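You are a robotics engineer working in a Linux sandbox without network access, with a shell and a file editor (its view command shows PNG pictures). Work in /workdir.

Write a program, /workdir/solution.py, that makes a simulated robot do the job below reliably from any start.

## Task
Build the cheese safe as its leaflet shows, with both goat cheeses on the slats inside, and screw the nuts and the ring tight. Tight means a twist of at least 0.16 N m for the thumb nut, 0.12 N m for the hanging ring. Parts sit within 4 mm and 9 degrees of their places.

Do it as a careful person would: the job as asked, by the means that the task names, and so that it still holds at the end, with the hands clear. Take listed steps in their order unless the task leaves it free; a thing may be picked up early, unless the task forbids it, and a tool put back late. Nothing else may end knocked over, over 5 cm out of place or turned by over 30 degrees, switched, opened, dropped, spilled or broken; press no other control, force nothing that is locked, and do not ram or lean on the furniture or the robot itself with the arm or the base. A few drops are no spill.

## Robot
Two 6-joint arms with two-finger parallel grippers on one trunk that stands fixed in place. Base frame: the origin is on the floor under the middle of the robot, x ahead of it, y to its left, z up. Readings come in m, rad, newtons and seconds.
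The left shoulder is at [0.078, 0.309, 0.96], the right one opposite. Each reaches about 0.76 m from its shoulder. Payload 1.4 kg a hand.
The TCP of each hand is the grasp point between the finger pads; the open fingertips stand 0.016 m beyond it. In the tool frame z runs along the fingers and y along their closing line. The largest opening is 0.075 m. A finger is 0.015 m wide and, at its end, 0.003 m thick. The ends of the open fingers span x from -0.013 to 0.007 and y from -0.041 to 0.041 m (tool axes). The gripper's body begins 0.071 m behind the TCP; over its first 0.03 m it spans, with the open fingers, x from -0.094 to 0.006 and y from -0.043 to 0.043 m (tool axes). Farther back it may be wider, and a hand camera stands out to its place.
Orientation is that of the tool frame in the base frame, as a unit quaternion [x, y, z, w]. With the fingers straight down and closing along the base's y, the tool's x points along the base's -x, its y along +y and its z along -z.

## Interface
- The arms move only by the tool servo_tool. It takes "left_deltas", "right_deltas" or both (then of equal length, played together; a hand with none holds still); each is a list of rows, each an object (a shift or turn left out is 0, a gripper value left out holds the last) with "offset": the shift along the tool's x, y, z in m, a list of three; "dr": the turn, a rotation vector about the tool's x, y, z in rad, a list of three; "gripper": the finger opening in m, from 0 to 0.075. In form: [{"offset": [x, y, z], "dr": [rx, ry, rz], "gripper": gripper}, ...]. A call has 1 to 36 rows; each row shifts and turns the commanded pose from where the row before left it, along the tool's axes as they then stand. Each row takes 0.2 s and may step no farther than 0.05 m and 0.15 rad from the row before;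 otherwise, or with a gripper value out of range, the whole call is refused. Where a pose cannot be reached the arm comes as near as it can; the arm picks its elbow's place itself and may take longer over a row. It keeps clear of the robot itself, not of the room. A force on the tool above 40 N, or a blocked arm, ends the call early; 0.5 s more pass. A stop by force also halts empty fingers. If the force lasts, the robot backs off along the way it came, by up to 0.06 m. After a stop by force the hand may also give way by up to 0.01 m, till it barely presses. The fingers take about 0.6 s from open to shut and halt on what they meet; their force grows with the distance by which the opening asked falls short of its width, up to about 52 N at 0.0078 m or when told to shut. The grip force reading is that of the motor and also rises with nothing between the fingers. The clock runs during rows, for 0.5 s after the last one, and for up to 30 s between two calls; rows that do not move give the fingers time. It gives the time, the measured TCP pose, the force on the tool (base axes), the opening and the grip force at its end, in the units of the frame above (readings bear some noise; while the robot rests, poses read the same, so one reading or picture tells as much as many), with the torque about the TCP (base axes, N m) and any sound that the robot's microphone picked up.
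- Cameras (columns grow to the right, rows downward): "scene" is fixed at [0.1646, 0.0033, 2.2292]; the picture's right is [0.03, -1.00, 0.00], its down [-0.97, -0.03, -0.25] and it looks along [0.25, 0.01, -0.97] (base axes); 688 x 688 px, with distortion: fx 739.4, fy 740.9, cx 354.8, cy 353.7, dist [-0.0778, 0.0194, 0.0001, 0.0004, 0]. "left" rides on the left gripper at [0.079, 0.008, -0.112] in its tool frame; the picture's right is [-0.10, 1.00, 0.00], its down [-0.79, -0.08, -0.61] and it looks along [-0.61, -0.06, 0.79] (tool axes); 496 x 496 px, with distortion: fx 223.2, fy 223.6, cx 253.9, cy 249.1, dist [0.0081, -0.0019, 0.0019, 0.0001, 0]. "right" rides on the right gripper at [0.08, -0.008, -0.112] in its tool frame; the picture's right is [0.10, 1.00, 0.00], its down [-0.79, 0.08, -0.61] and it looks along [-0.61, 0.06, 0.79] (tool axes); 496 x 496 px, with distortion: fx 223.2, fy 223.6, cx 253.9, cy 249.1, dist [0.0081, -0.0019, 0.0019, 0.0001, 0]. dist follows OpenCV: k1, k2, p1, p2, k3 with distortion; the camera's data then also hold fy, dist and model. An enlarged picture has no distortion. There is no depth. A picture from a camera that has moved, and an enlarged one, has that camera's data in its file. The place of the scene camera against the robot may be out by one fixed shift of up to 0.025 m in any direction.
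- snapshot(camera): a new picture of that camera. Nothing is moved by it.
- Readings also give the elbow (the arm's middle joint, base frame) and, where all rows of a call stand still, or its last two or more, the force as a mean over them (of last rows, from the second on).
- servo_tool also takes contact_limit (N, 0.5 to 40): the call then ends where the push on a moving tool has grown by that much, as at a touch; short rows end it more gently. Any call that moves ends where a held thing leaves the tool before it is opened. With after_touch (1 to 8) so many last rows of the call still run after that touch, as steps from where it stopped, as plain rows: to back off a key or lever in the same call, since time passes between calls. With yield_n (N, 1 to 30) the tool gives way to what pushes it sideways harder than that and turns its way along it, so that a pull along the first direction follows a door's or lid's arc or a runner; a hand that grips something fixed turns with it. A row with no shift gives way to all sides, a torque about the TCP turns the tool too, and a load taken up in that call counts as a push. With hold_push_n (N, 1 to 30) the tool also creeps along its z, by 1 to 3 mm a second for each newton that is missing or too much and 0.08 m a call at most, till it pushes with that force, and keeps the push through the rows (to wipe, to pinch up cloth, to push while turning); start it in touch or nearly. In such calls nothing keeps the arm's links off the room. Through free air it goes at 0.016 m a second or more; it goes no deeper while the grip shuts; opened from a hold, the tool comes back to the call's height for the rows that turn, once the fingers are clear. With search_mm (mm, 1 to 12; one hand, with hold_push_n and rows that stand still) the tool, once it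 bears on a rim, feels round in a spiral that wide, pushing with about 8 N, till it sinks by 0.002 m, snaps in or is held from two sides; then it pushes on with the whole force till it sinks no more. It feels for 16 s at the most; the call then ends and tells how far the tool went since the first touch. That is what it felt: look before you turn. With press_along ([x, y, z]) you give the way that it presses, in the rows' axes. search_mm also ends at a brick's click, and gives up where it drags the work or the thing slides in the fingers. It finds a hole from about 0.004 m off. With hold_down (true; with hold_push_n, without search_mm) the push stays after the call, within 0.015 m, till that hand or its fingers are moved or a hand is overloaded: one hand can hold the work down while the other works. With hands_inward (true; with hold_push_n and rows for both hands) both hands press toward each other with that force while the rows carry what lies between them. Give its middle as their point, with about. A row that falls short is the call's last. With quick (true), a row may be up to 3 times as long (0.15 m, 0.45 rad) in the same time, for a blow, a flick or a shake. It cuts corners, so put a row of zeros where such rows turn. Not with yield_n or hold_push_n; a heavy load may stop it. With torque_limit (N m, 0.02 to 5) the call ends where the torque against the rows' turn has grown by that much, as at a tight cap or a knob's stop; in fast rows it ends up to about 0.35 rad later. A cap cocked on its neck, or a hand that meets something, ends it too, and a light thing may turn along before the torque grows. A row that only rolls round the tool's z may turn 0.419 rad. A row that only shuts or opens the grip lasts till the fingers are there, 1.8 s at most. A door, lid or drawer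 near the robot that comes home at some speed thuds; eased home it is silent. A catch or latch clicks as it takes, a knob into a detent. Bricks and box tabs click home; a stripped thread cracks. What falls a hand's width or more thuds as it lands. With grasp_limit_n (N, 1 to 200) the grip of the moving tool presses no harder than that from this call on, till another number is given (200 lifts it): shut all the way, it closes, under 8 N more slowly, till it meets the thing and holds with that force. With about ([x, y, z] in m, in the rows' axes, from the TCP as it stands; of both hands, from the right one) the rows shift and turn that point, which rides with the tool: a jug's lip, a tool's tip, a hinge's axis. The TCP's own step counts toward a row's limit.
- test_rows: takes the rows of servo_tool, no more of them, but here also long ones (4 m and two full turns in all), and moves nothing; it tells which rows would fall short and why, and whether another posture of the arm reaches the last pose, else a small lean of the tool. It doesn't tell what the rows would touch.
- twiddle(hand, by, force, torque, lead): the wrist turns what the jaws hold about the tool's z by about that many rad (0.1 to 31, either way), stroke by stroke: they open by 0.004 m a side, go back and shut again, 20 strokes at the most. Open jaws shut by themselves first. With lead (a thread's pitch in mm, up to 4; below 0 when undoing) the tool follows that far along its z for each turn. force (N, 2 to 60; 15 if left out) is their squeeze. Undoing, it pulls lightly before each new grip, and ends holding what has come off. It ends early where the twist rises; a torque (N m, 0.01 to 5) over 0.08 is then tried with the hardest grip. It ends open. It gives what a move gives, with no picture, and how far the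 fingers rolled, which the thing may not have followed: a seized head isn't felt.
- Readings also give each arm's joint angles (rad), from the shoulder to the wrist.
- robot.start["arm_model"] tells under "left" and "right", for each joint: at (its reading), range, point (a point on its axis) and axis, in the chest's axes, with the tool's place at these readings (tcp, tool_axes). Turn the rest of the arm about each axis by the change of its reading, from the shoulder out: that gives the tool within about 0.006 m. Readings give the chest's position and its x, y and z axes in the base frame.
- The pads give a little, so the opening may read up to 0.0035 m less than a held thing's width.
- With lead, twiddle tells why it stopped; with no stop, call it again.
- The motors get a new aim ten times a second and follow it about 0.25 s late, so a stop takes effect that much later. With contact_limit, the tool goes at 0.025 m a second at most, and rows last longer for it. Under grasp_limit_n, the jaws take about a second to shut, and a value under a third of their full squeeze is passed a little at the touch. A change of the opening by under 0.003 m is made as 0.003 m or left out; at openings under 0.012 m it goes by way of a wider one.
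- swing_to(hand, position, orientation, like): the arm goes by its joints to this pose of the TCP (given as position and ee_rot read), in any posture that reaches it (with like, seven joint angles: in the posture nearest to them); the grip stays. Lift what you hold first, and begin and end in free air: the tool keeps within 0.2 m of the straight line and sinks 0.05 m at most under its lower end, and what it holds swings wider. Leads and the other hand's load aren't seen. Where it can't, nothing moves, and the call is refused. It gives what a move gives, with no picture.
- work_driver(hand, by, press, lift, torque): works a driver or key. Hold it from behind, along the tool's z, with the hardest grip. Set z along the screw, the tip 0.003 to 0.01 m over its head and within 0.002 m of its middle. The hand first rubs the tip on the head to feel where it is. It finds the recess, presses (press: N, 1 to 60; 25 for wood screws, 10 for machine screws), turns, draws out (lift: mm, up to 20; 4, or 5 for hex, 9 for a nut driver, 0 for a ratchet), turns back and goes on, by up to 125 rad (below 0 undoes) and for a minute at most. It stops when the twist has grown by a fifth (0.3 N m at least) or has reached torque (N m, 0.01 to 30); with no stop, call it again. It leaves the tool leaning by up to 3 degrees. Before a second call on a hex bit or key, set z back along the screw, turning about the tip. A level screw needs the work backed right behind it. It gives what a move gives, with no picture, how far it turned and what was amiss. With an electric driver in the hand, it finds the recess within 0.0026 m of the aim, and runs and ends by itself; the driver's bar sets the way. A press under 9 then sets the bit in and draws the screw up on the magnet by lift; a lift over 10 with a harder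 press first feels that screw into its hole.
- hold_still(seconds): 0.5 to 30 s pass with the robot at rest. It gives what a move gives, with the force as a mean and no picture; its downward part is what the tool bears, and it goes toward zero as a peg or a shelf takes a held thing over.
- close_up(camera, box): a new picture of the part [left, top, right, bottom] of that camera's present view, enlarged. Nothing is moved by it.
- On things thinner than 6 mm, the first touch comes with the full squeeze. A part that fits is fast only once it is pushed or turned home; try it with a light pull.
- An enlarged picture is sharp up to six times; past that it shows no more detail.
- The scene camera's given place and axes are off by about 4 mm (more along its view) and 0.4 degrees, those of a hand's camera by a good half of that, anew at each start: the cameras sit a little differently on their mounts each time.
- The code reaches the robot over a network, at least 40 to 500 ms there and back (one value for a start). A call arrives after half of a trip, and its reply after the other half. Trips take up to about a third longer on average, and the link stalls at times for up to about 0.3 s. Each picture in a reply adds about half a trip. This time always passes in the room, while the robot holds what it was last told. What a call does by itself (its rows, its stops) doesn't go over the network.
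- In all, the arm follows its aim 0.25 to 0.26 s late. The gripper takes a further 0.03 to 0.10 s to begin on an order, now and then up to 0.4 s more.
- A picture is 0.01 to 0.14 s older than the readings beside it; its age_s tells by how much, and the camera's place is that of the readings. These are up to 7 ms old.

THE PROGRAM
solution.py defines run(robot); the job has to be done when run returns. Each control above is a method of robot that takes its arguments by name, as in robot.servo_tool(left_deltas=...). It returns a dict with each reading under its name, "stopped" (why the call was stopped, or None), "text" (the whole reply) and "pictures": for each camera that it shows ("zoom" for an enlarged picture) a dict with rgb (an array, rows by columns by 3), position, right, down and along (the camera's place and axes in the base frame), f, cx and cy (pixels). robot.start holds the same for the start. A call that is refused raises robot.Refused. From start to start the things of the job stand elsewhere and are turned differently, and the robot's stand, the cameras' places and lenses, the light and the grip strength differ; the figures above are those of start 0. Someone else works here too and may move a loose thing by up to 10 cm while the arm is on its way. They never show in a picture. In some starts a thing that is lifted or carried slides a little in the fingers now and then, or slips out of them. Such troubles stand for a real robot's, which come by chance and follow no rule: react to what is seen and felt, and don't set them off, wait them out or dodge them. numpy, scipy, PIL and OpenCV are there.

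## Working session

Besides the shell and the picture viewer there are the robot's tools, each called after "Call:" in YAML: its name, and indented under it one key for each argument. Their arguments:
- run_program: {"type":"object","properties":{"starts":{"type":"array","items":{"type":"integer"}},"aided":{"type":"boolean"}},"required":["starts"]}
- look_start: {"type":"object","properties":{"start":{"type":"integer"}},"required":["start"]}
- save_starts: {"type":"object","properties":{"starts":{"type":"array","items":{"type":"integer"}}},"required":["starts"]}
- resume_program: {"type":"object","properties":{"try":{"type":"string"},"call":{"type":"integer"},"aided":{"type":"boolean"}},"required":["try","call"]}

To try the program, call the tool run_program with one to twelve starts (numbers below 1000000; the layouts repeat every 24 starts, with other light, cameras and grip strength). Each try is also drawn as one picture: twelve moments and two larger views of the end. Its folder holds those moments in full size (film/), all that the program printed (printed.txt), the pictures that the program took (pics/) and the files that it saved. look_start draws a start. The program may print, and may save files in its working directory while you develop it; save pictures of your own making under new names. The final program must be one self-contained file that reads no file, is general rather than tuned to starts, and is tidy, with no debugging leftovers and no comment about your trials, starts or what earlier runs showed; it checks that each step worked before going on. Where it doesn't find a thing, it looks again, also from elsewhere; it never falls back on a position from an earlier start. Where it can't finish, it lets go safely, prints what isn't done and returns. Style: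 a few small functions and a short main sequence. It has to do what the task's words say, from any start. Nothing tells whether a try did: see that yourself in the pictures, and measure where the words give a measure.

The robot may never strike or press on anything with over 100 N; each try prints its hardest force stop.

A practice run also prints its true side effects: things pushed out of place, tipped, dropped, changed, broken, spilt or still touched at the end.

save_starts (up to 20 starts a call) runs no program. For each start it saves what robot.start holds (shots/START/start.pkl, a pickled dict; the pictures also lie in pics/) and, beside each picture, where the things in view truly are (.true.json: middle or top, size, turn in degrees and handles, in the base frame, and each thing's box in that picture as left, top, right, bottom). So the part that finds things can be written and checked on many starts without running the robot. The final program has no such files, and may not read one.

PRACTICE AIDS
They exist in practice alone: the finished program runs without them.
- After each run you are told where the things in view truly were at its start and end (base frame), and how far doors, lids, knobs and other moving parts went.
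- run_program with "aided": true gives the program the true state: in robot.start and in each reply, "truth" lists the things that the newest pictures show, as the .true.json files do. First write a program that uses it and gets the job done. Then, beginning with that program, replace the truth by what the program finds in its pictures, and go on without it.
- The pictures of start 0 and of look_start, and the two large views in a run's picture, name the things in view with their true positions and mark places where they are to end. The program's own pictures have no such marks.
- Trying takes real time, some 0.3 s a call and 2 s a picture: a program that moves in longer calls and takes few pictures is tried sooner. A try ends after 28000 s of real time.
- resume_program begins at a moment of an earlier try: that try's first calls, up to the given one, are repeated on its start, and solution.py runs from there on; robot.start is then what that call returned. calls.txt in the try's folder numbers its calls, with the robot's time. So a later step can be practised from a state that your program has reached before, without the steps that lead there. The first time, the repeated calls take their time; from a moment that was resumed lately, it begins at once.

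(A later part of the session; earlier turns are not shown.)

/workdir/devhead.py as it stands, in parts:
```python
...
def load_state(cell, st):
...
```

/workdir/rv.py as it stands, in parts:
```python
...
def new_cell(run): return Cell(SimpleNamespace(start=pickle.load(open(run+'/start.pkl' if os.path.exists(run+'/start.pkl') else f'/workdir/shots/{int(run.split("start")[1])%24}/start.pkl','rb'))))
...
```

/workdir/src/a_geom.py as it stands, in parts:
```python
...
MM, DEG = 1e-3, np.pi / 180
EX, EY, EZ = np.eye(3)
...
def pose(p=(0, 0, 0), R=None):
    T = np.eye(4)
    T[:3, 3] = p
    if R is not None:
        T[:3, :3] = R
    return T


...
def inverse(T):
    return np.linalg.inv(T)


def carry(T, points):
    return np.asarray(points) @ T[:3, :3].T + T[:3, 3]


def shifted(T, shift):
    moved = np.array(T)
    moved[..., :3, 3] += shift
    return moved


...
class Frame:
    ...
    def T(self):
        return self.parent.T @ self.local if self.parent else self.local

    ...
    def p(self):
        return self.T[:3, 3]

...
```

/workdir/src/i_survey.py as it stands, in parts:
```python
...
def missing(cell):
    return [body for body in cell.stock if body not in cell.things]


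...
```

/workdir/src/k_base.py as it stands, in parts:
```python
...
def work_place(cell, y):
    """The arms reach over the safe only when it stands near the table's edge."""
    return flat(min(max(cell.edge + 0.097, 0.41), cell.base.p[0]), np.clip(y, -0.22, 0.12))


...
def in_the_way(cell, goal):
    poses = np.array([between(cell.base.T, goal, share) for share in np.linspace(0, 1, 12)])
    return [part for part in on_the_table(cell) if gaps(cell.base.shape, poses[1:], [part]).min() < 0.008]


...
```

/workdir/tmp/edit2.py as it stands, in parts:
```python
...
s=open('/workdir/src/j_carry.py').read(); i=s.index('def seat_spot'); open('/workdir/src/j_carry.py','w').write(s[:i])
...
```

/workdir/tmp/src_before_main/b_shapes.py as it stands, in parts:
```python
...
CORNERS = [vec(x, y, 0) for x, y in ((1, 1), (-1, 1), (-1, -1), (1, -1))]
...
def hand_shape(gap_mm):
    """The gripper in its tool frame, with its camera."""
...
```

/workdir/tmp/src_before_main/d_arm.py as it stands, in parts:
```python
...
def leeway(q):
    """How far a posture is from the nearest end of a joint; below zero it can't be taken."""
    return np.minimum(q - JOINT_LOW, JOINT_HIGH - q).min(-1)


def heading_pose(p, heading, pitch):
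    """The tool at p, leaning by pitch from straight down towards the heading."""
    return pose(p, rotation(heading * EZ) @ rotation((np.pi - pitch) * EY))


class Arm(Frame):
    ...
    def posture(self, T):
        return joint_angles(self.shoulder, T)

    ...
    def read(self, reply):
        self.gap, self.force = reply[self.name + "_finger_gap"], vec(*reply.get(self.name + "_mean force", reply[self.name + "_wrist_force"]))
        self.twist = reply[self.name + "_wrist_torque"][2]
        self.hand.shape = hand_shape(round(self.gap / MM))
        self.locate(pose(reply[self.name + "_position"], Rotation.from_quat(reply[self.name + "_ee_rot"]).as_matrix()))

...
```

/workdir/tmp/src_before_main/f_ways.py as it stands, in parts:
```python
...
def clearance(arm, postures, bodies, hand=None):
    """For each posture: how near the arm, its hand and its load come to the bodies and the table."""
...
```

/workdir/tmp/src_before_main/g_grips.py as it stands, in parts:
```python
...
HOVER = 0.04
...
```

Call:
run_program:
  starts: [24,31,33,47,36,41,45,40]

```text
start 24: the program ran to its end; ended at 823 s after 405 calls; force stops 0; side effects: none; picture: runs/022_start24/film.png
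truly, at the start (base frame, m): grooved post middle [0.51, -0.37, 0.79], turned -33.0 degrees; gauze panel middle [0.67, -0.245, 0.793], turned 0.0 degrees; oak slat middle [0.539, 0.501, 0.746], turned 73.0 degrees; grooved post middle [0.504, -0.221, 0.79], turned 21.0 degrees; gauze panel middle [0.67, -0.295, 0.793], turned 0.0 degrees; oak slat middle [0.429, 0.35, 0.746], turned -65.0 degrees; grooved post middle [0.792, -0.421, 0.79], turned -42.0 degrees; gauze panel middle [0.67, -0.345, 0.793], turned 0.0 degrees; oak slat middle [0.46, 0.291, 0.746], turned -92.0 degrees; grooved post middle [0.525, -0.469, 0.79], turned -130.0 degrees; gauze panel middle [0.67, -0.395, 0.793], turned 0.0 degrees; oak slat middle [0.452, 0.261, 0.746], turned -89.0 degrees; small goat cheese middle [0.45, 0.192, 0.757], turned -99.0 degrees; small goat cheese middle [0.459, -0.006, 0.757], turned 61.0 degrees; cheese safe roof middle [0.695, 0.301, 0.758], turned 111.0 degrees; thumb nut middle [0.518, 0.098, 0.747], turned -15.0 degrees
truly, at the end (base frame, m): grooved post middle [0.51, -0.37, 0.79], turned -33.0 degrees; gauze panel middle [0.678, -0.245, 0.793], turned 1.0 degrees; oak slat middle [0.539, 0.501, 0.746], turned 73.0 degrees; grooved post middle [0.442, -0.332, 0.753], turned -21.0 degrees; gauze panel middle [0.67, -0.295, 0.793], turned 0.0 degrees; oak slat middle [0.429, 0.35, 0.746], turned -65.0 degrees; grooved post middle [0.792, -0.421, 0.79], turned -42.0 degrees; gauze panel middle [0.67, -0.345, 0.793], turned 0.0 degrees; oak slat middle [0.46, 0.291, 0.746], turned -92.0 degrees; grooved post middle [0.525, -0.469, 0.79], turned -130.0 degrees; gauze panel middle [0.67, -0.395, 0.793], turned 0.0 degrees; oak slat middle [0.452,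 0.261, 0.746], turned -89.0 degrees; small goat cheese middle [0.45, 0.192, 0.757], turned -99.0 degrees; small goat cheese middle [0.417, -0.267, 0.757], turned -138.0 degrees; cheese safe roof middle [0.695, 0.301, 0.758], turned 111.0 degrees; thumb nut middle [0.518, 0.098, 0.747], turned -15.0 degrees
86 t208 r165 trouble Failed('the fingers missed a rod')
129 t281 r222 trouble Failed('the fingers missed a rod')
170 t346 r273 trouble Failed('the fingers missed a rod')
212 t414 r326 trouble Failed('the fingers missed a rod')
252 t479 r375 trouble Failed('the fingers missed a rod')
292 t544 r437 trouble Failed('the fingers missed a rod')
330 t606 r485 trouble Failed('the fingers missed a rod')
369 t669 r532 trouble Failed('the fingers missed a rod')
370 t672 r535 trouble Failed('the right arm was stopped: stopped in row 7 (right hand): the held thing left the tool; the commanded pose is now the measured one')
373 t677 r548 trouble Failed('the safe is not found')
375 t677 r566 trouble Failed('the safe is not found')
377 t677 r590 trouble Failed('the safe is not found')
379 t677 r614 trouble Failed('the safe is not found')
381 t677 r645 trouble Failed('the safe is not found')
383 t677 r673 trouble Failed('the safe is not found')
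385 t677 r697 trouble Failed('the safe is not found')
388 t750 r709 trouble Failed('the post is not where it should be')
393 t763 r737 trouble Failed('the safe is not found')
395 t763 r757 trouble Failed('the safe is not found')
397 t763 r783 trouble Failed('the safe is not found')
399 t763 r807 trouble Failed('the safe is not found')
401 t763 r837 trouble Failed('the safe is not found')
403 t763 r868 trouble Failed('the safe is not found')
405 t763 r896 trouble Failed('the safe is not found')
405 t763 r896 end DONE

start 31: the program ran to its end; ended at 739 s after 651 calls; force stops 0; side effects: wj post0 on the floor; picture: runs/022_start31/film.png
truly, at the start (base frame, m): grooved post middle [0.434, -0.206, 0.79], turned 81.0 degrees; gauze panel middle [0.62, -0.345, 0.793], turned 0.0 degrees; oak slat middle [0.432, 0.048, 0.746], turned 111.0 degrees; grooved post middle [0.4, -0.268, 0.79], turned 101.0 degrees; gauze panel middle [0.62, -0.395, 0.793], turned 0.0 degrees; oak slat middle [0.483, 0.361, 0.746], turned 91.0 degrees; grooved post middle [0.374, -0.521, 0.79], turned -94.0 degrees; gauze panel middle [0.62, -0.445, 0.793], turned 0.0 degrees; oak slat middle [0.561, 0.163, 0.746], turned 19.0 degrees; grooved post middle [0.693, -0.555, 0.79], turned 158.0 degrees; gauze panel middle [0.62, -0.495, 0.793], turned 0.0 degrees; oak slat middle [0.425, 0.173, 0.746], turned -109.0 degrees; small goat cheese middle [0.4, 0.261, 0.757], turned -49.0 degrees; small goat cheese middle [0.41, -0.047, 0.757], turned -177.0 degrees; cheese safe roof middle [0.741, 0.18, 0.758], turned -82.0 degrees; thumb nut middle [0.347, -0.05, 0.747], turned 133.0 degrees
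truly, at the end (base frame, m): grooved post middle [0.524, 0.704, 0.013], turned 145.0 degrees; gauze panel middle [0.62, -0.345, 0.793], turned 0.0 degrees; oak slat middle [0.381, 0.495, 0.746], turned 90.0 degrees; grooved post middle [0.373, 0.097, 0.79], turned 150.0 degrees; gauze panel middle [0.62, -0.395, 0.793], turned 0.0 degrees; oak slat middle [0.483, 0.361, 0.746], turned 91.0 degrees; grooved post middle [0.374, -0.521, 0.79], turned -94.0 degrees; gauze panel middle [0.62, -0.445, 0.793], turned 0.0 degrees; oak slat middle [0.561, 0.163, 0.746], turned 19.0 degrees; grooved post middle [0.693, -0.555, 0.79], turned 158.0 degrees; gauze panel middle [0.62, -0.495, 0.793], turned 0.0 degrees; oak slat middle [0.425, 0.173, 0.746], turned -109.0 degrees; small goat cheese middle [0.4, 0.261, 0.757], turned -49.0 degrees; small goat cheese middle [0.371, -0.419, 0.757], turned 112.0 degrees; cheese safe roof middle [0.741, 0.18, 0.758], turned -82.0 degrees; thumb nut middle [0.467, -0.398, 0.747], turned 108.0 degrees
90 t200 r173 trouble Failed('the post is not where it should be')
119 t244 r226 trouble Failed('the nut is not where it should be')
161 t304 r279 trouble Failed('no way to take hold of the base')
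183 t310 r305 trouble Failed('no way to take hold of the base')
204 t310 r332 trouble Failed('no way to take hold of the base')
225 t310 r361 trouble Failed('no way to take hold of the base')
246 t310 r389 trouble Failed('no way to take hold of the base')
267 t310 r421 trouble Failed('no way to take hold of the base')
288 t310 r453 trouble Failed('no way to take hold of the base')
309 t310 r483 trouble Failed('no way to take hold of the base')
325 t448 r502 trouble Failed('no way to take hold of the base')
347 t454 r531 trouble Failed('no way to take hold of the base')
368 t454 r554 trouble Failed('no way to take hold of the base')
389 t454 r578 trouble Failed('no way to take hold of the base')
410 t454 r604 trouble Failed('no way to take hold of the base')
431 t454 r634 trouble Failed('no way to take hold of the base')
452 t454 r664 trouble Failed('no way to take hold of the base')
473 t454 r694 trouble Failed('no way to take hold of the base')
502 t619 r747 trouble Failed('no way to take hold of the base')
525 t630 r778 trouble Failed('no way to take hold of the base')
546 t630 r806 trouble Failed('no way to take hold of the base')
567 t630 r833 trouble Failed('no way to take hold of the base')
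588 t630 r860 trouble Failed('no way to take hold of the base')
609 t630 r886 trouble Failed('no way to take hold of the base')
630 t630 r913 trouble Failed('no way to take hold of the base')
651 t630 r940 trouble Failed('no way to take hold of the base')
651 t630 r940 end DONE

start 33: the program ran to its end; ended at 843 s after 453 calls; force stops 0; side effects: wj safe floor on the floor; picture: runs/022_start33/film.png
truly, at the start (base frame, m): grooved post middle [0.5, -0.369, 0.79], turned 24.0 degrees; gauze panel middle [0.62, -0.295, 0.793], turned 0.0 degrees; oak slat middle [0.515, 0.329, 0.746], turned -82.0 degrees; grooved post middle [0.454, -0.436, 0.79], turned 146.0 degrees; gauze panel middle [0.62, -0.345, 0.793], turned 0.0 degrees; oak slat middle [0.451, 0.24, 0.746], turned -101.0 degrees; grooved post middle [0.494, 0.035, 0.79], turned 174.0 degrees; gauze panel middle [0.62, -0.395, 0.793], turned 0.0 degrees; oak slat middle [0.419, 0.395, 0.746], turned -114.0 degrees; grooved post middle [0.501, -0.523, 0.79], turned -98.0 degrees; gauze panel middle [0.62, -0.445, 0.793], turned 0.0 degrees; oak slat middle [0.445, 0.195, 0.746], turned -91.0 degrees; small goat cheese middle [0.486, 0.12, 0.757], turned 158.0 degrees; small goat cheese middle [0.527, -0.246, 0.757], turned 179.0 degrees; cheese safe roof middle [0.651, 0.176, 0.758], turned 176.0 degrees; thumb nut middle [0.368, -0.229, 0.747], turned -116.0 degrees
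truly, at the end (base frame, m): grooved post middle [0.5, -0.369, 0.79], turned 24.0 degrees; gauze panel middle [0.62, -0.3, 0.793], turned 0.0 degrees; oak slat middle [0.515, 0.329, 0.746], turned -82.0 degrees; grooved post middle [0.454, -0.436, 0.79], turned 146.0 degrees; gauze panel middle [0.62, -0.345, 0.793], turned 0.0 degrees; oak slat middle [0.451, 0.24, 0.746], turned -101.0 degrees; grooved post middle [0.382, 0.524, 0.79], turned -92.0 degrees; gauze panel middle [0.62, -0.395, 0.793], turned 0.0 degrees; oak slat middle [0.419, 0.395, 0.746], turned -114.0 degrees; grooved post middle [0.501, -0.523, 0.79], turned -98.0 degrees; gauze panel middle [0.62, -0.445, 0.793], turned 0.0 degrees; oak slat middle [0.445, 0.195, 0.746], turned -91.0 degrees; small goat cheese middle [0.375, 0.328, 0.757], turned 37.0 degrees; small goat cheese middle [0.355, -0.528, 0.757], turned 149.0 degrees; cheese safe roof middle [0.651, 0.176, 0.758], turned 176.0 degrees; thumb nut middle [0.416, -0.372, 0.747], turned -25.0 degrees
72 t156 r140 trouble Failed('the fingers missed a rod')
110 t213 r197 trouble Failed('the fingers missed a rod')
149 t268 r245 trouble Failed('the fingers missed a rod')
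188 t324 r294 trouble Failed('the fingers missed a rod')
228 t380 r349 trouble Failed('the fingers missed a rod')
262 t430 r395 trouble Failed('the fingers missed a rod')
298 t482 r453 trouble Failed('the fingers missed a rod')
338 t538 r505 trouble Failed('the fingers missed a rod')
385 t632 r585 trouble Failed('the base is not where it should be')
390 t646 r610 trouble Failed('the safe is not found')
392 t646 r634 trouble Failed('the safe is not found')
394 t646 r661 trouble Failed('the safe is not found')
396 t646 r683 trouble Failed('the safe is not found')
398 t646 r708 trouble Failed('the safe is not found')
400 t646 r733 trouble Failed('the safe is not found')
402 t646 r760 trouble Failed('the safe is not found')
435 t771 r824 trouble Failed('the base is not where it should be')
441 t791 r853 trouble Failed('the safe is not found')
443 t791 r878 trouble Failed('the safe is not found')
445 t791 r898 trouble Failed('the safe is not found')
447 t791 r924 trouble Failed('the safe is not found')
449 t791 r947 trouble Failed('the safe is not found')
451 t791 r961 trouble Failed('the safe is not found')
453 t791 r975 trouble Failed('the safe is not found')
453 t791 r975 end DONE

start 47: the program ran to its end; ended at 2093 s after 1324 calls; force stops 0; side effects: wj slat3 on the floor; wj safe roof on the floor; picture: runs/022_start47/film.png
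truly, at the start (base frame, m): grooved post middle [0.538, -0.658, 0.79], turned -108.0 degrees; gauze panel middle [0.47, -0.395, 0.793], turned 0.0 degrees; oak slat middle [0.233, 0.267, 0.746], turned 31.0 degrees; grooved post middle [0.283, -0.341, 0.79], turned 95.0 degrees; gauze panel middle [0.47, -0.445, 0.793], turned 0.0 degrees; oak slat middle [0.252, 0.13, 0.746], turned -97.0 degrees; grooved post middle [0.255, -0.249, 0.79], turned -176.0 degrees; gauze panel middle [0.47, -0.495, 0.793], turned 0.0 degrees; oak slat middle [0.28, -0.073, 0.746], turned -101.0 degrees; grooved post middle [0.253, -0.398, 0.79], turned 52.0 degrees; gauze panel middle [0.47, -0.545, 0.793], turned 0.0 degrees; oak slat middle [0.309, 0.038, 0.746], turned 12.0 degrees; small goat cheese middle [0.351, 0.253, 0.757], turned -84.0 degrees; small goat cheese middle [0.573, -0.143, 0.757], turned -96.0 degrees; cheese safe roof middle [0.485, 0.064, 0.758], turned -107.0 degrees; thumb nut middle [0.172, -0.053, 0.747], turned 49.0 degrees
truly, at the end (base frame, m): grooved post middle [0.538, -0.658, 0.79], turned -108.0 degrees; gauze panel middle [0.47, -0.395, 0.793], turned 0.0 degrees; oak slat middle [0.233, 0.267, 0.746], turned 31.0 degrees; grooved post middle [0.283, -0.341, 0.79], turned 95.0 degrees; gauze panel middle [0.47, -0.445, 0.793], turned 0.0 degrees; oak slat middle [0.252, 0.13, 0.746], turned -97.0 degrees; grooved post middle [0.255, -0.249, 0.79], turned -176.0 degrees; gauze panel middle [0.47, -0.495, 0.793], turned 0.0 degrees; oak slat middle [0.28, -0.073, 0.746], turned -101.0 degrees; grooved post middle [0.253, -0.398, 0.79], turned 52.0 degrees; gauze panel middle [0.47, -0.545, 0.793], turned 0.0 degrees; oak slat middle [0.329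, 0.499, 0.006], turned 88.0 degrees; small goat cheese middle [0.351, 0.253, 0.757], turned -84.0 degrees; small goat cheese middle [0.258, -0.53, 0.757], turned 136.0 degrees; cheese safe roof middle [0.87, 0.793, 0.016], turned 176.0 degrees; thumb nut middle [0.172, -0.053, 0.747], turned 49.0 degrees
93 t183 r175 trouble Failed('no way to clear the ground')
143 t258 r245 trouble Failed('no way to clear the ground')
192 t330 r314 trouble Failed('no way to clear the ground')
241 t402 r387 trouble Failed('no way to clear the ground')
288 t478 r466 trouble Failed('no way to clear the ground')
338 t556 r540 trouble Failed('no way to clear the ground')
385 t624 r604 trouble Failed('no way to clear the ground')
434 t694 r694 trouble Failed('no way to clear the ground')
450 t722 r720 trouble Failed('the slat is not where it should be')
531 t852 r877 trouble Failed('the roof is not where it should be')
659 t1090 r1146 trouble Failed('no way to clear the ground')
745 t1225 r1283 trouble Failed('no way to clear the ground')
818 t1330 r1374 trouble Failed('no way to clear the ground')
884 t1429 r1456 trouble Failed('no way to clear the ground')
950 t1526 r1536 trouble Failed('no way to clear the ground')
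997 t1600 r1592 trouble Failed('no way to clear the ground')
997 t1600 r1592 trouble Failed('no way to clear the ground')
1045 t1668 r1644 trouble Failed('no way to clear the ground')
1089 t1738 r1695 trouble Failed('no way to clear the ground')
1137 t1806 r1749 trouble Failed('no way to clear the ground')
1181 t1878 r1801 trouble Failed('no way to clear the ground')
1230 t1950 r1853 trouble Failed('no way to clear the ground')
1277 t2021 r1908 trouble Failed('no way to clear the ground')
1324 t2092 r1960 trouble Failed('no way to clear the ground')
1324 t2092 r1960 end DONE

start 36: the program ran to its end; ended at 812 s after 455 calls; force stops 0; side effects: wj safe floor on the floor; picture: runs/022_start36/film.png
truly, at the start (base frame, m): grooved post middle [0.459, -0.305, 0.79], turned -50.0 degrees; gauze panel middle [0.62, -0.145, 0.793], turned 0.0 degrees; oak slat middle [0.408, 0.379, 0.746], turned 90.0 degrees; grooved post middle [0.519, -0.398, 0.79], turned -110.0 degrees; gauze panel middle [0.62, -0.195, 0.793], turned 0.0 degrees; oak slat middle [0.485, 0.573, 0.746], turned -74.0 degrees; grooved post middle [0.625, -0.083, 0.79], turned 38.0 degrees; gauze panel middle [0.62, -0.245, 0.793], turned 0.0 degrees; oak slat middle [0.462, 0.231, 0.746], turned -13.0 degrees; grooved post middle [0.574, -0.394, 0.79], turned -83.0 degrees; gauze panel middle [0.62, -0.295, 0.793], turned 0.0 degrees; oak slat middle [0.417, 0.34, 0.746], turned -97.0 degrees; small goat cheese middle [0.374, 0.251, 0.757], turned 112.0 degrees; small goat cheese middle [0.351, 0.113, 0.757], turned -10.0 degrees; cheese safe roof middle [0.627, 0.364, 0.758], turned -73.0 degrees; thumb nut middle [0.415, 0.113, 0.747], turned -140.0 degrees
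truly, at the end (base frame, m): grooved post middle [0.416, -0.347, 0.753], turned -46.0 degrees; gauze panel middle [0.644, -0.15, 0.793], turned 0.0 degrees; oak slat middle [0.408, 0.379, 0.746], turned 90.0 degrees; grooved post middle [0.535, -0.468, 0.753], turned -178.0 degrees; gauze panel middle [0.62, -0.2, 0.793], turned 0.0 degrees; oak slat middle [0.485, 0.573, 0.746], turned -74.0 degrees; grooved post middle [0.638, -0.118, 0.791], turned -14.0 degrees; gauze panel middle [0.62, -0.25, 0.793], turned 0.0 degrees; oak slat middle [0.366, -0.263, 0.746], turned -149.0 degrees; grooved post middle [0.606, -0.454, 0.753], turned 36.0 degrees; gauze panel middle [0.621, -0.29, 0.793], turned 0.0 degrees; oak slat middle [0.417, 0.34, 0.746], turned -97.0 degrees; small goat cheese middle [0.358, -0.399, 0.757], turned -82.0 degrees; small goat cheese middle [0.372, 0.476, 0.757], turned 54.0 degrees; cheese safe roof middle [0.627, 0.364, 0.758], turned -73.0 degrees; thumb nut middle [0.362, -0.499, 0.747], turned 64.0 degrees
98 t202 r170 trouble Failed('the fingers missed a rod')
141 t262 r227 trouble Failed('the fingers missed a rod')
180 t315 r275 trouble Failed('the fingers missed a rod')
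216 t364 r322 trouble Failed('the fingers missed a rod')
253 t416 r374 trouble Failed('the fingers missed a rod')
289 t467 r433 trouble Failed('the fingers missed a rod')
328 t521 r485 trouble Failed('the fingers missed a rod')
368 t576 r531 trouble Failed('the fingers missed a rod')
403 t644 r593 trouble Failed('the base is not where it should be')
408 t656 r621 trouble Failed('the safe is not found')
410 t656 r648 trouble Failed('the safe is not found')
412 t656 r674 trouble Failed('the safe is not found')
414 t656 r699 trouble Failed('the safe is not found')
416 t656 r727 trouble Failed('the safe is not found')
418 t656 r750 trouble Failed('the safe is not found')
420 t656 r774 trouble Failed('the safe is not found')
440 t754 r808 trouble Failed('the post is not where it should be')
443 t764 r834 trouble Failed('the safe is not found')
445 t764 r859 trouble Failed('the safe is not found')
447 t764 r881 trouble Failed('the safe is not found')
449 t764 r903 trouble Failed('the safe is not found')
451 t764 r927 trouble Failed('the safe is not found')
453 t764 r940 trouble Failed('the safe is not found')
455 t764 r954 trouble Failed('the safe is not found')
455 t764 r954 end DONE

start 41: the program ran to its end; ended at 818 s after 425 calls; force stops 0; side effects: wj safe floor on the floor; picture: runs/022_start41/film.png
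truly, at the start (base frame, m): grooved post middle [0.509, -0.215, 0.79], turned -161.0 degrees; gauze panel middle [0.62, -0.245, 0.793], turned 0.0 degrees; oak slat middle [0.382, 0.375, 0.746], turned 30.0 degrees; grooved post middle [0.723, -0.38, 0.79], turned 100.0 degrees; gauze panel middle [0.62, -0.295, 0.793], turned 0.0 degrees; oak slat middle [0.53, 0.454, 0.746], turned -104.0 degrees; grooved post middle [0.45, -0.259, 0.79], turned -70.0 degrees; gauze panel middle [0.62, -0.345, 0.793], turned 0.0 degrees; oak slat middle [0.427, 0.289, 0.746], turned -96.0 degrees; grooved post middle [0.407, -0.346, 0.79], turned -147.0 degrees; gauze panel middle [0.62, -0.395, 0.793], turned 0.0 degrees; oak slat middle [0.425, 0.235, 0.746], turned -92.0 degrees; small goat cheese middle [0.425, 0.172, 0.757], turned -164.0 degrees; small goat cheese middle [0.396, 0.055, 0.757], turned -115.0 degrees; cheese safe roof middle [0.631, 0.252, 0.758], turned -113.0 degrees; thumb nut middle [0.432, -0.206, 0.747], turned 166.0 degrees
truly, at the end (base frame, m): grooved post middle [0.513, -0.311, 0.753], turned -174.0 degrees; gauze panel middle [0.636, -0.241, 0.793], turned 0.0 degrees; oak slat middle [0.382, 0.375, 0.746], turned 30.0 degrees; grooved post middle [0.723, -0.38, 0.79], turned 100.0 degrees; gauze panel middle [0.62, -0.3, 0.793], turned 0.0 degrees; oak slat middle [0.53, 0.454, 0.746], turned -104.0 degrees; grooved post middle [0.391, -0.287, 0.753], turned -65.0 degrees; gauze panel middle [0.62, -0.345, 0.793], turned 0.0 degrees; oak slat middle [0.427, 0.289, 0.746], turned -96.0 degrees; grooved post middle [0.407, -0.346, 0.79], turned -147.0 degrees; gauze panel middle [0.62, -0.395, 0.793], turned 0.0 degrees; oak slat middle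 [0.425, 0.235, 0.746], turned -92.0 degrees; small goat cheese middle [0.425, 0.172, 0.757], turned -164.0 degrees; small goat cheese middle [0.372, 0.536, 0.757], turned 128.0 degrees; cheese safe roof middle [0.631, 0.252, 0.758], turned -113.0 degrees; thumb nut middle [0.432, -0.206, 0.747], turned 166.0 degrees
120 t252 r194 trouble Failed('the fingers missed a rod')
156 t310 r244 trouble Failed('the fingers missed a rod')
192 t364 r288 trouble Failed('the fingers missed a rod')
231 t422 r339 trouble Failed('the fingers missed a rod')
270 t480 r387 trouble Failed('the fingers missed a rod')
309 t537 r447 trouble Failed('the fingers missed a rod')
346 t592 r495 trouble Failed('the fingers missed a rod')
386 t650 r540 trouble Failed('the fingers missed a rod')
390 t665 r553 trouble Failed('the base is not where it should be')
395 t678 r574 trouble Failed('the safe is not found')
397 t678 r598 trouble Failed('the safe is not found')
399 t678 r622 trouble Failed('the safe is not found')
401 t678 r650 trouble Failed('the safe is not found')
403 t678 r680 trouble Failed('the safe is not found')
405 t678 r710 trouble Failed('the safe is not found')
407 t678 r742 trouble Failed('the safe is not found')
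410 t751 r754 trouble Failed('the post is not where it should be')
413 t760 r782 trouble Failed('the safe is not found')
415 t760 r805 trouble Failed('the safe is not found')
417 t760 r834 trouble Failed('the safe is not found')
419 t760 r861 trouble Failed('the safe is not found')
421 t760 r889 trouble Failed('the safe is not found')
423 t760 r911 trouble Failed('the safe is not found')
425 t760 r932 trouble Failed('the safe is not found')
425 t760 r932 end DONE

start 45: the program ran to its end; ended at 1260 s after 987 calls; force stops 0; side effects: wj safe floor tipped; wj safe floor is still touched; picture: runs/022_start45/film.png
truly, at the start (base frame, m): grooved post middle [0.423, -0.309, 0.79], turned 40.0 degrees; gauze panel middle [0.62, -0.245, 0.793], turned 0.0 degrees; oak slat middle [0.559, 0.358, 0.746], turned 91.0 degrees; grooved post middle [0.746, -0.073, 0.79], turned 98.0 degrees; gauze panel middle [0.62, -0.295, 0.793], turned 0.0 degrees; oak slat middle [0.357, 0.156, 0.746], turned -9.0 degrees; grooved post middle [0.722, -0.136, 0.79], turned -130.0 degrees; gauze panel middle [0.62, -0.345, 0.793], turned 0.0 degrees; oak slat middle [0.43, 0.299, 0.746], turned -92.0 degrees; grooved post middle [0.373, -0.177, 0.79], turned 74.0 degrees; gauze panel middle [0.62, -0.395, 0.793], turned 0.0 degrees; oak slat middle [0.412, 0.493, 0.746], turned 151.0 degrees; small goat cheese middle [0.431, 0.21, 0.757], turned 124.0 degrees; small goat cheese middle [0.429, 0.117, 0.757], turned -76.0 degrees; cheese safe roof middle [0.626, 0.188, 0.758], turned -164.0 degrees; thumb nut middle [0.43, -0.189, 0.747], turned 101.0 degrees
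truly, at the end (base frame, m): grooved post middle [0.423, -0.309, 0.79], turned 40.0 degrees; gauze panel middle [0.634, -0.246, 0.803], turned 4.0 degrees; oak slat middle [0.559, 0.358, 0.746], turned 91.0 degrees; grooved post middle [0.746, -0.073, 0.79], turned 98.0 degrees; gauze panel middle [0.62, -0.3, 0.793], turned 0.0 degrees; oak slat middle [0.367, -0.536, 0.746], turned -87.0 degrees; grooved post middle [0.722, -0.136, 0.79], turned -130.0 degrees; gauze panel middle [0.62, -0.345, 0.793], turned 0.0 degrees; oak slat middle [0.43, 0.299, 0.746], turned -92.0 degrees; grooved post middle [0.37, -0.357, 0.79], turned 30.0 degrees; gauze panel middle [0.62, -0.395, 0.793], turned 0.0 degrees; oak slat middle [0.412, 0.493, 0.746], turned 151.0 degrees; small goat cheese middle [0.431, 0.21, 0.757], turned 124.0 degrees; small goat cheese middle [0.369, -0.453, 0.757], turned 139.0 degrees; cheese safe roof middle [0.601, 0.54, 0.758], turned -147.0 degrees; thumb nut middle [0.509, -0.518, 0.747], turned 78.0 degrees
66 t131 r131 trouble Failed('the fingers missed a rod')
106 t179 r180 trouble Failed('the fingers missed a rod')
145 t224 r225 trouble Failed('the fingers missed a rod')
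184 t268 r272 trouble Failed('the fingers missed a rod')
221 t311 r317 trouble Failed('the fingers missed a rod')
260 t355 r369 trouble Failed('the fingers missed a rod')
297 t398 r424 trouble Failed('the fingers missed a rod')
337 t443 r474 trouble Failed('the fingers missed a rod')
394 t550 r545 trouble Failed('the fingers missed a rod')
432 t594 r591 trouble Failed('the fingers missed a rod')
470 t637 r644 trouble Failed('the fingers missed a rod')
508 t681 r695 trouble Failed('the fingers missed a rod')
547 t726 r744 trouble Failed('the fingers missed a rod')
584 t769 r789 trouble Failed('the fingers missed a rod')
622 t813 r837 trouble Failed('the fingers missed a rod')
658 t855 r883 trouble Failed('the fingers missed a rod')
713 t946 r956 trouble Failed('the fingers missed a rod')
749 t987 r987 trouble Failed('the fingers missed a rod')
791 t1033 r1020 trouble Failed('the fingers missed a rod')
830 t1077 r1051 trouble Failed('the fingers missed a rod')
868 t1120 r1081 trouble Failed('the fingers missed a rod')
908 t1164 r1114 trouble Failed('the fingers missed a rod')
947 t1208 r1147 trouble Failed('the fingers missed a rod')
985 t1250 r1183 trouble Failed('the fingers missed a rod')
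985 t1250 r1183 end DONE

start 40: the program ran to its end; ended at 696 s after 444 calls; force stops 1, the hardest at 44 N; side effects: wj safe floor on the floor; picture: runs/022_start40/film.png
truly, at the start (base frame, m): grooved post middle [0.506, -0.224, 0.79], turned -120.0 degrees; gauze panel middle [0.62, -0.245, 0.793], turned 0.0 degrees; oak slat middle [0.551, 0.399, 0.746], turned 19.0 degrees; grooved post middle [0.448, -0.197, 0.79], turned -155.0 degrees; gauze panel middle [0.62, -0.295, 0.793], turned 0.0 degrees; oak slat middle [0.421, 0.47, 0.746], turned -167.0 degrees; grooved post middle [0.664, -0.186, 0.79], turned -143.0 degrees; gauze panel middle [0.62, -0.345, 0.793], turned 0.0 degrees; oak slat middle [0.431, 0.342, 0.746], turned -59.0 degrees; grooved post middle [0.425, -0.142, 0.79], turned 74.0 degrees; gauze panel middle [0.62, -0.395, 0.793], turned 0.0 degrees; oak slat middle [0.407, 0.255, 0.746], turned 66.0 degrees; small goat cheese middle [0.459, 0.164, 0.757], turned -136.0 degrees; small goat cheese middle [0.36, 0.158, 0.757], turned -166.0 degrees; cheese safe roof middle [0.616, 0.213, 0.758], turned -91.0 degrees; thumb nut middle [0.429, 0.076, 0.747], turned -14.0 degrees
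truly, at the end (base frame, m): grooved post middle [0.511, -0.303, 0.753], turned 13.0 degrees; gauze panel middle [0.62, -0.244, 0.793], turned 0.0 degrees; oak slat middle [0.551, 0.399, 0.746], turned 19.0 degrees; grooved post middle [0.392, -0.218, 0.753], turned -99.0 degrees; gauze panel middle [0.62, -0.295, 0.793], turned 0.0 degrees; oak slat middle [0.421, 0.47, 0.746], turned -167.0 degrees; grooved post middle [0.67, -0.207, 0.79], turned -126.0 degrees; gauze panel middle [0.62, -0.345, 0.793], turned 0.0 degrees; oak slat middle [0.431, 0.342, 0.746], turned -59.0 degrees; grooved post middle [0.366, -0.422, 0.79], turned -60.0 degrees; gauze panel middle [0.62, -0.395, 0.793], turned 0.0 degrees; oak slat middle [0.407, 0.255, 0.746], turned 66.0 degrees; small goat cheese middle [0.459, 0.164, 0.757], turned -136.0 degrees; small goat cheese middle [0.516, 0.528, 0.757], turned 75.0 degrees; cheese safe roof middle [0.616, 0.213, 0.758], turned -91.0 degrees; thumb nut middle [0.429, 0.076, 0.747], turned -14.0 degrees
105 t198 r190 trouble Failed('the fingers missed a rod')
144 t245 r241 trouble Failed('the fingers missed a rod')
185 t292 r290 trouble Failed('the fingers missed a rod')
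226 t340 r340 trouble Failed('the fingers missed a rod')
270 t388 r391 trouble Failed('the fingers missed a rod')
312 t435 r450 trouble Failed('the fingers missed a rod')
339 t458 r486 trouble Failed('the left arm was stopped: stopped in row 5 (left hand): the force on the tool passed its limit at 44 N (the readings are from after the stop); the commanded pose is now t
378 t501 r531 trouble Failed('the fingers missed a rod')
408 t557 r574 trouble Failed('the cheese is not where it should be')
414 t572 r594 trouble Failed('the safe is not found')
416 t572 r618 trouble Failed('the safe is not found')
418 t572 r645 trouble Failed('the safe is not found')
420 t572 r669 trouble Failed('the safe is not found')
422 t572 r697 trouble Failed('the safe is not found')
424 t572 r725 trouble Failed('the safe is not found')
426 t572 r755 trouble Failed('the safe is not found')
429 t637 r766 trouble Failed('the post is not where it should be')
432 t644 r789 trouble Failed('the safe is not found')
434 t644 r812 trouble Failed('the safe is not found')
436 t644 r836 trouble Failed('the safe is not found')
438 t644 r861 trouble Failed('the safe is not found')
440 t644 r890 trouble Failed('the safe is not found')
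442 t644 r920 trouble Failed('the safe is not found')
444 t644 r945 trouble Failed('the safe is not found')
444 t644 r945 end DONE
```

```bash
cd /workdir; awk '$1>=58 && $1<=80' runs/022_start33/log.txt | cut -c1-170; echo; awk '$1>=366 && $1<=392' runs/022_start33/log.txt | cut -c1-200; echo; grep -B3 -A3 "dragged" runs/021_start27/log.txt | head -20; grep -E "sent l2 .* r2 " runs/0[12]*/log.txt | cut -c1-110 | awk -F: '!s[$1]++'
```

```text
58 t130 r126 sent l3 F[ 3 -2  1] g25.2 
59 t130 r127 look l base 1.46
59 t130 r127 line up [-0.7 -1.2 -0.   0.1 -0.2  0. ]
60 t133 r128 sent l4 F[-2  1  1] g25.2 
61 t133 r129 look l base 1.51
61 t133 r129 line up [-0.8 -0.1  2.2  0.2 -0.1 -0. ]
62 t135 r130 sent l3 F[-1  1  1] g25.2 
63 t135 r131 look l base 1.49
63 t135 r131 line up [-1.  -0.1  0.9  0.2 -0.1 -0. ]
64 t144 r134 sent l34 F[-1  3  2] g25.2 
65 t149 r135 sent r20 F[-4 -1 -1] g24.8 
66 t149 r136 look r base 1.51
66 t149 r136 line up [-2.8 -0.6  0.3 -0.4 -0.3 -0.4]
67 t151 r137 sent r4 F[0 0 1] g24.8 
68 t151 r138 look r base 1.51
68 t151 r138 line up [ 0.8 -1.   2.3  0.2  0.1 -0.1]
69 t153 r138 sent r3 F[0 0 1] g24.8 
70 t153 r139 look r base 1.49
70 t153 r139 line up [ 0.1  0.2  1.2  0.1 -0.  -0.1]
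71 t155 r140 sent r3 F[1 1 1] g24.8 
72 t156 r140 sent l2 F[-1  2  2] g0.0 r2 F[-3 -1  0] g5.6 
72 t156 r140 trouble Failed('the fingers missed a rod')
73 t158 r141 sent r1 F[-1  0  0] g17.4 
74 t160 r141 sent r5 F[ 1  0 -1] g17.4 
75 t165 r143 sent r25 F[ 0 -1 -1] g17.4 
76 t165 r145 look s base 1.48
77 t165 r146 look s roof 1.85
78 t165 r148 look s post 1.80
79 t165 r149 look s post 1.86
80 t165 r151 look s post 1.75

366 t598 r551 sent l4 F[ 0  0 -1] g37.4 
367 t598 r552 look l post 1.45
367 t598 r553 look l post 1.45
367 t598 r553 step bring_base ['slat']
367 t598 r554 leg nut left False 1.5 pitch 0 0
368 t607 r558 sent l32 F[-3  3  1] g40.3 
369 t607 r558 look l nut 1.40
369 t607 r558 line up [-3.4 -0.6  0.4  0.3 -0.1  0.3]
370 t610 r559 sent l5 F[0 0 1] g40.3 
371 t610 r560 look l nut 1.11
371 t610 r561 look l nut 1.04
371 t610 r561 line up [-1.7 -0.1 -0.3  0.1 -0.2  0.2]
372 t612 r561 sent l3 F[ 1 -1  0] g40.3 
373 t612 r562 look l nut 1.27
373 t612 r562 line up [-0.6  1.1 -0.8 -0.1 -0.3 -0. ]
374 t614 r563 sent l2 F[0 0 0] g22.6 
375 t616 r565 sent l5 F[ 1  0 -2] g22.6 
376 t620 r567 sent l18 F[ 3  2 -2] g22.6 
378 t620 r570 look l+s nut 1.63
378 t620 r570 look l+s nut 1.74
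378 t620 r570 shifted nut
379 t624 r572 sent l6 F[0 0 3] g22.6 
380 t625 r573 sent l1 F[1 0 1] g34.8 
381 t627 r573 sent l4 F[ 2  1 -1] g34.8 
382 t627 r574 look l nut 1.57
382 t627 r575 look l nut 1.55
382 t627 r575 step bring_base ['slat']
383 t632 r577 sent l17 F[-5  3 -1] g24.8 
384 t632 r578 look l base 0.10
384 t632 r580 look l base 0.13
385 t632 r582 look l base 0.10
385 t632 r585 look l base 0.12
385 t632 r585 trouble Failed('the base is not where it should be')
386 t636 r586 sent l1 F[ 1 -1 -1] g36.6 
387 t638 r586 sent l5 F[-5  3 -1] g36.6 
388 t646 r589 sent l32 F[0 1 0] g36.6 
389 t646 r591 look s base 0.09
390 t646 r594 look s base 0.25
390 t646 r596 look s base 0.08
390 t646 r597 look s base 0.08
390 t646 r599 look s base 0.31
390 t646 r601 look s base 0.10
390 t646 r603 look s base 0.10
390 t646 r605 look s base 0.38
390 t646 r607 look s base 0.10
390 t646 r610 look s base 0.09
390 t646 r610 relocated base [np.float64(0.25), np.float64(0.08), np.float64(0.08), np.float64(0.31), np.float64(0.1), np.float64(0.1), np.float64(0.38), np.float64(0.1), np.float64(0.09)]
390 t646 r610 trouble Failed('the safe is not found')
391 t646 r614 look s base 0.09
392 t646 r617 look s base 0.33
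392 t646 r619 look s base 0.08
392 t646 r620 look s base 0.08
392 t646 r623 look s base 0.42
392 t646 r625 look s base 0.10
392 t646 r628 look s base 0.10
392 t646 r630 look s base 0.34
392 t646 r631 look s base 0.11
392 t646 r634 look s base 0.09
392 t646 r634 relocated base [np.float64(0.33), np.float64(0.08), np.float64(0.08), np.float64(0.42), np.float64(0.1), np.float64(0.1), np.float64(0.34), np.float64(0.11), np.float64(0.09)]
392 t646 r634 trouble Failed('the safe is not found')

runs/011_start2/log.txt:100 t181 r162 sent l2 F[ 1 -1 -1] g5.4 r2 F[-2 -1  1] g5.4 
runs/011_start8/log.txt:84 t128 r131 sent l2 F[0 0 0] g5.2 r2 F[-4 -1  0] g5.3 
runs/013_start13/log.txt:93 t199 r166 sent l2 F[-2  2  0] g5.1 r2 F[1 1 2] g5.4 
runs/013_start2/log.txt:89 t180 r154 sent l2 F[-3  1  0] g5.4 r2 F[-4 -2  1] g5.4 
runs/013_start4/log.txt:115 t188 r185 sent l2 F[ 3 -2  1] g5.4 r2 F[-1  0  0] g5.4 
runs/013_start8/log.txt:78 t125 r121 sent l2 F[-3  2  0] g5.3 r2 F[-1 -1  0] g5.3 
runs/014_start13/log.txt:115 t227 r155 sent l2 F[ 1 -1  1] g5.1 r2 F[-3 -2  0] g5.4 
runs/014_start2/log.txt:98 t204 r120 sent l2 F[-4  2  0] g5.4 r2 F[-1 -1  1] g5.4 
runs/014_start4/log.txt:99 t192 r130 sent l2 F[ 1 -1  0] g5.4 r2 F[-3 -1  0] g5.4 
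runs/014_start8/log.txt:86 t148 r103 sent l2 F[0 0 0] g5.3 r2 F[-3 -1  0] g5.3 
runs/021_start26/log.txt:93 t210 r135 sent l2 F[0 0 1] g5.4 r2 F[3 1 1] g5.4 
runs/021_start27/log.txt:179 t353 r258 sent l2 F[1 0 0] g5.5 r2 F[1 0 1] g5.5 
runs/021_start29/log.txt:88 t166 r123 sent l2 F[-4  2  1] g5.3 r2 F[3 0 1] g5.3 
runs/021_start30/log.txt:119 t201 r159 sent l2 F[0 0 0] g5.4 r2 F[0 0 1] g5.1 
runs/022_start24/log.txt:86 t208 r165 sent l2 F[0 1 1] g0.0 r2 F[2 0 1] g5.3 
runs/022_start33/log.txt:72 t156 r140 sent l2 F[-1  2  2] g0.0 r2 F[-3 -1  0] g5.6 
runs/022_start36/log.txt:98 t202 r170 sent l2 F[0 0 0] g0.0 r2 F[1 0 1] g5.3 
runs/022_start40/log.txt:105 t198 r190 sent l2 F[0 1 1] g0.0 r2 F[-3 -1  0] g5.5 
runs/022_start41/log.txt:120 t252 r194 sent l2 F[ 0 -2 -2] g0.0 r2 F[3 1 0] g5.3 
runs/022_start45/log.txt:66 t131 r131 sent l2 F[0 2 1] g0.0 r2 F[0 0 0] g5.4 
```

View /workdir/runs/022_start33/film.png

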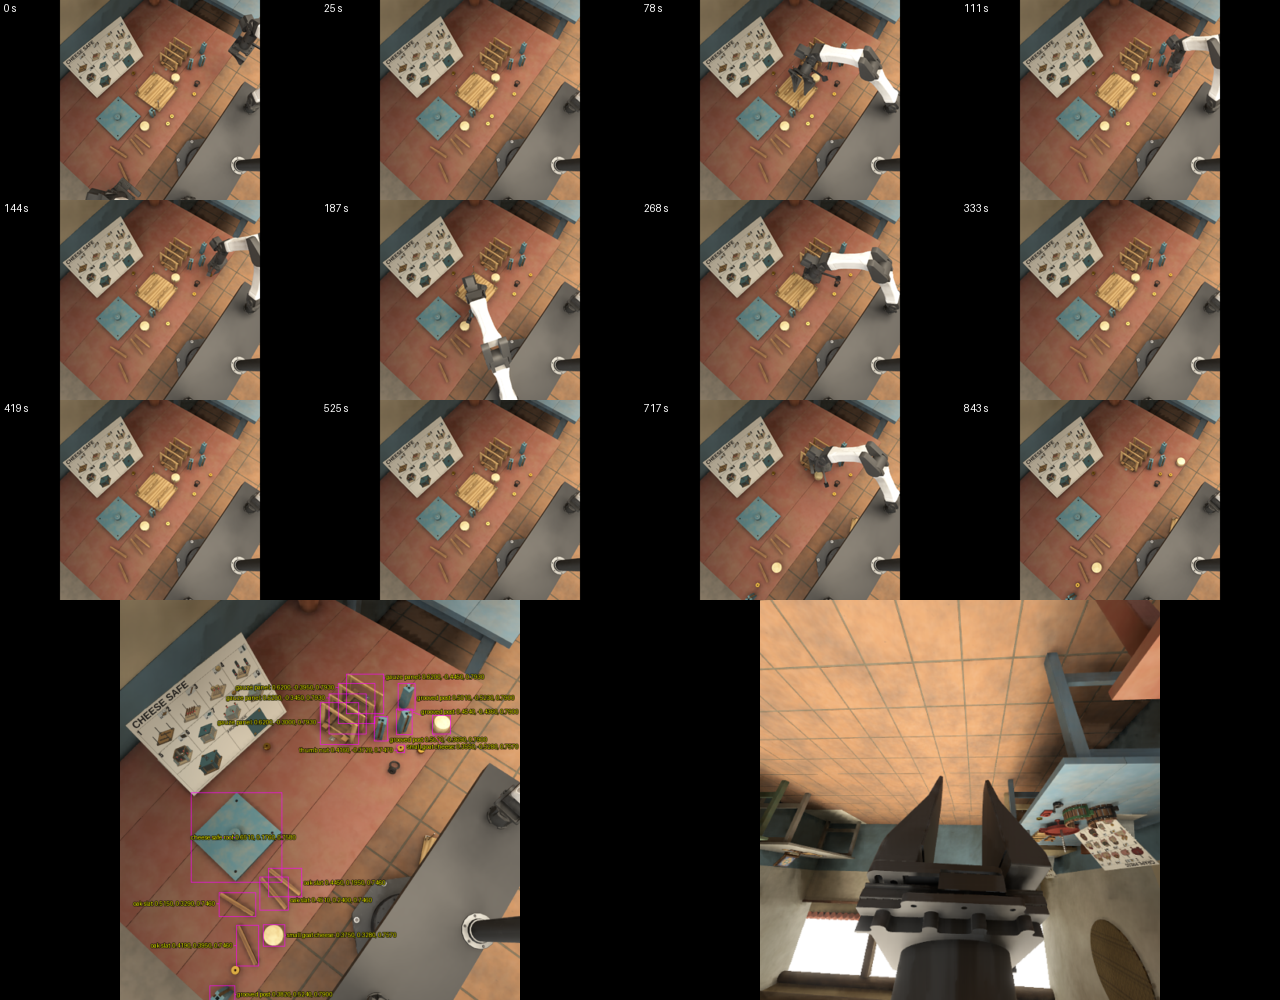

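```bash
cd /workdir; export OMP_NUM_THREADS=1 OPENBLAS_NUM_THREADS=1; grep -h surveyed runs/022_start*/log.txt; awk '$1>=336 && $1<=339' runs/022_start40/log.txt | cut -c1-150; grep -E "leg|step|trouble" runs/022_start31/log.txt | head -24 | cut -c1-120;  grep -E "leg|step|trouble" runs/022_start47/log.txt | head -8 | cut -c1-120; cat > tmp/t19.py <<'E'
exec(open('/workdir/rv.py').read())
def st(run,n,tag='trouble'):
    run=f'/workdir/runs/{run}'; cell=new_cell(run); load_state(cell,pickle.load(open(f'{run}/dbg/{tag}{n}.pkl','rb'))); return cell
def show(cell): print('edge %.3f'%cell.edge,' '.join('%s(%.2f,%.2f)'%(b.kind,*b.p[:2]) for b in cell.things if b.kind!='panel'),'missing',[b.kind for b in missing(cell)])
if __name__=='__main__':
  cell=st('022_start31',161); show(cell); goal=work_place(cell,cell.base.p[1])
  for arm in cell.arms:
        rod = max(CORNERS, key=lambda corner: cell.base.T[:3, :3] @ corner @ (-1, arm.side, 0)) * 78.1 * MM + 0.112 * EZ
        tools = np.array([heading_pose(carry(cell.base.T, rod), -arm.side * heading * DEG, pitch * DEG) @ pose(-6 * MM * EZ) for heading in range(25, 80, 8) for pitch in range(0, 60, 6)])
        holds = inverse(cell.base.T) @ tools
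        ways = arm.posture(np.array([shifted(tools, HOVER * EZ), tools, goal @ holds]))
        ok=leeway(ways).min(0)>.0225; print(arm.name,ok.sum())
        for b in cell.things+[cell.chest]:
            if b is cell.base: continue
            c=np.minimum(*[clearance(arm,p,[b],hand_shape(25)) for p in ways[1:]])
            if (c[ok]<.001).any(): print('  ',b.kind,b.p[:2].round(2).tolist(),(c[ok]<.001).sum())
  cell=st('022_start47',93); show(cell); print(cell.base.p*1e3,[(b.kind,(b.p[:2]*1e3).tolist()) for b in in_the_way(cell,work_place(cell,cell.base.p[1]))])
E
python3 tmp/t19.py
```

```text
37 t90 r99 step surveyed []
37 t90 r101 step surveyed []
39 t86 r99 step surveyed []
36 t76 r92 step surveyed []
37 t76 r102 step surveyed []
36 t81 r95 step surveyed []
36 t72 r95 step surveyed []
77 t150 r153 step surveyed ['nut']
336 t444 r482 look s panel 1.67
337 t456 r484 sent l31 F[ 1 -1  1] g25.0 
338 t456 r485 look l base 1.36
338 t456 r485 line up [0.2 2.3 0.5 0.  0.5 0.1]
339 t458 r486 sent l5 F[-15  11  39] g25.0 stopped in row 5 (left hand): the force on the tool passed its limit at 44 N (the readings are from after t
339 t458 r486 trouble Failed('the left arm was stopped: stopped in row 5 (left hand): the force on the tool passed its limit at 44 N (the readings are
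37 t90 r101 step surveyed []
37 t90 r102 leg cheese right False 0.9 pitch 0 0
53 t124 r122 step bring_base ['slat']
53 t124 r123 leg post right False 0.1 pitch 23 23
69 t152 r141 step bring_base ['slat']
69 t152 r141 leg post left False 0.4 pitch 53 52
90 t200 r173 trouble Failed('the post is not where it should be')
116 t210 r220 leg nut right False 1.5 pitch 0 0
119 t244 r226 trouble Failed('the nut is not where it should be')
143 t254 r258 leg nut right False 1.6 pitch 0 0
161 t304 r279 step bring_base ['slat']
161 t304 r279 trouble Failed('no way to take hold of the base')
183 t310 r305 trouble Failed('no way to take hold of the base')
204 t310 r332 trouble Failed('no way to take hold of the base')
225 t310 r361 trouble Failed('no way to take hold of the base')
246 t310 r389 trouble Failed('no way to take hold of the base')
267 t310 r421 trouble Failed('no way to take hold of the base')
288 t310 r453 trouble Failed('no way to take hold of the base')
309 t310 r483 trouble Failed('no way to take hold of the base')
309 t310 r484 leg slat left False 1.7 pitch 0 0
325 t448 r502 step bring_base ['slat']
325 t448 r502 trouble Failed('no way to take hold of the base')
347 t454 r531 trouble Failed('no way to take hold of the base')
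368 t454 r554 trouble Failed('no way to take hold of the base')
77 t150 r153 step surveyed ['nut']
77 t150 r154 leg cheese right False 1.2 pitch 15 15
93 t183 r174 step bring_base ['slat']
93 t183 r175 trouble Failed('no way to clear the ground')
143 t258 r245 trouble Failed('no way to clear the ground')
192 t330 r314 trouble Failed('no way to clear the ground')
241 t402 r387 trouble Failed('no way to clear the ground')
288 t478 r466 trouble Failed('no way to clear the ground')
edge 0.316 roof(0.73,0.19) base(0.56,-0.15) rack(0.62,-0.42) leaflet(0.86,-0.18) post(0.69,-0.55) post(0.37,-0.52) post(0.36,0.10) cheese(0.39,0.26) cheese(0.37,-0.42) slat(0.55,0.17) slat(0.47,0.36) nut(0.45,-0.49) nut(0.38,-0.32) nut(0.50,-0.33) ring(0.49,-0.61) slat(0.42,0.18) slat(0.42,0.05) post(1.16,0.52) nut(0.46,-0.40) missing []
left 0
right 0
edge 0.179 roof(0.48,0.06) base(0.41,-0.20) rack(0.46,-0.47) leaflet(0.74,-0.15) post(0.53,-0.66) post(0.25,-0.40) post(0.28,-0.34) post(0.25,-0.25) cheese(0.35,0.25) cheese(0.25,-0.54) slat(0.28,-0.08) slat(0.25,0.13) slat(0.23,0.27) slat(0.31,0.04) nut(0.23,-0.18) nut(0.61,-0.22) nut(0.25,0.08) ring(0.35,-0.37) missing ['nut']
[ 414.6 -203.9  740.2] [('slat', [275.2518742199684, -75.42044788908198]), ('ring', [348.1911899483295, -371.8325891784595])]
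```

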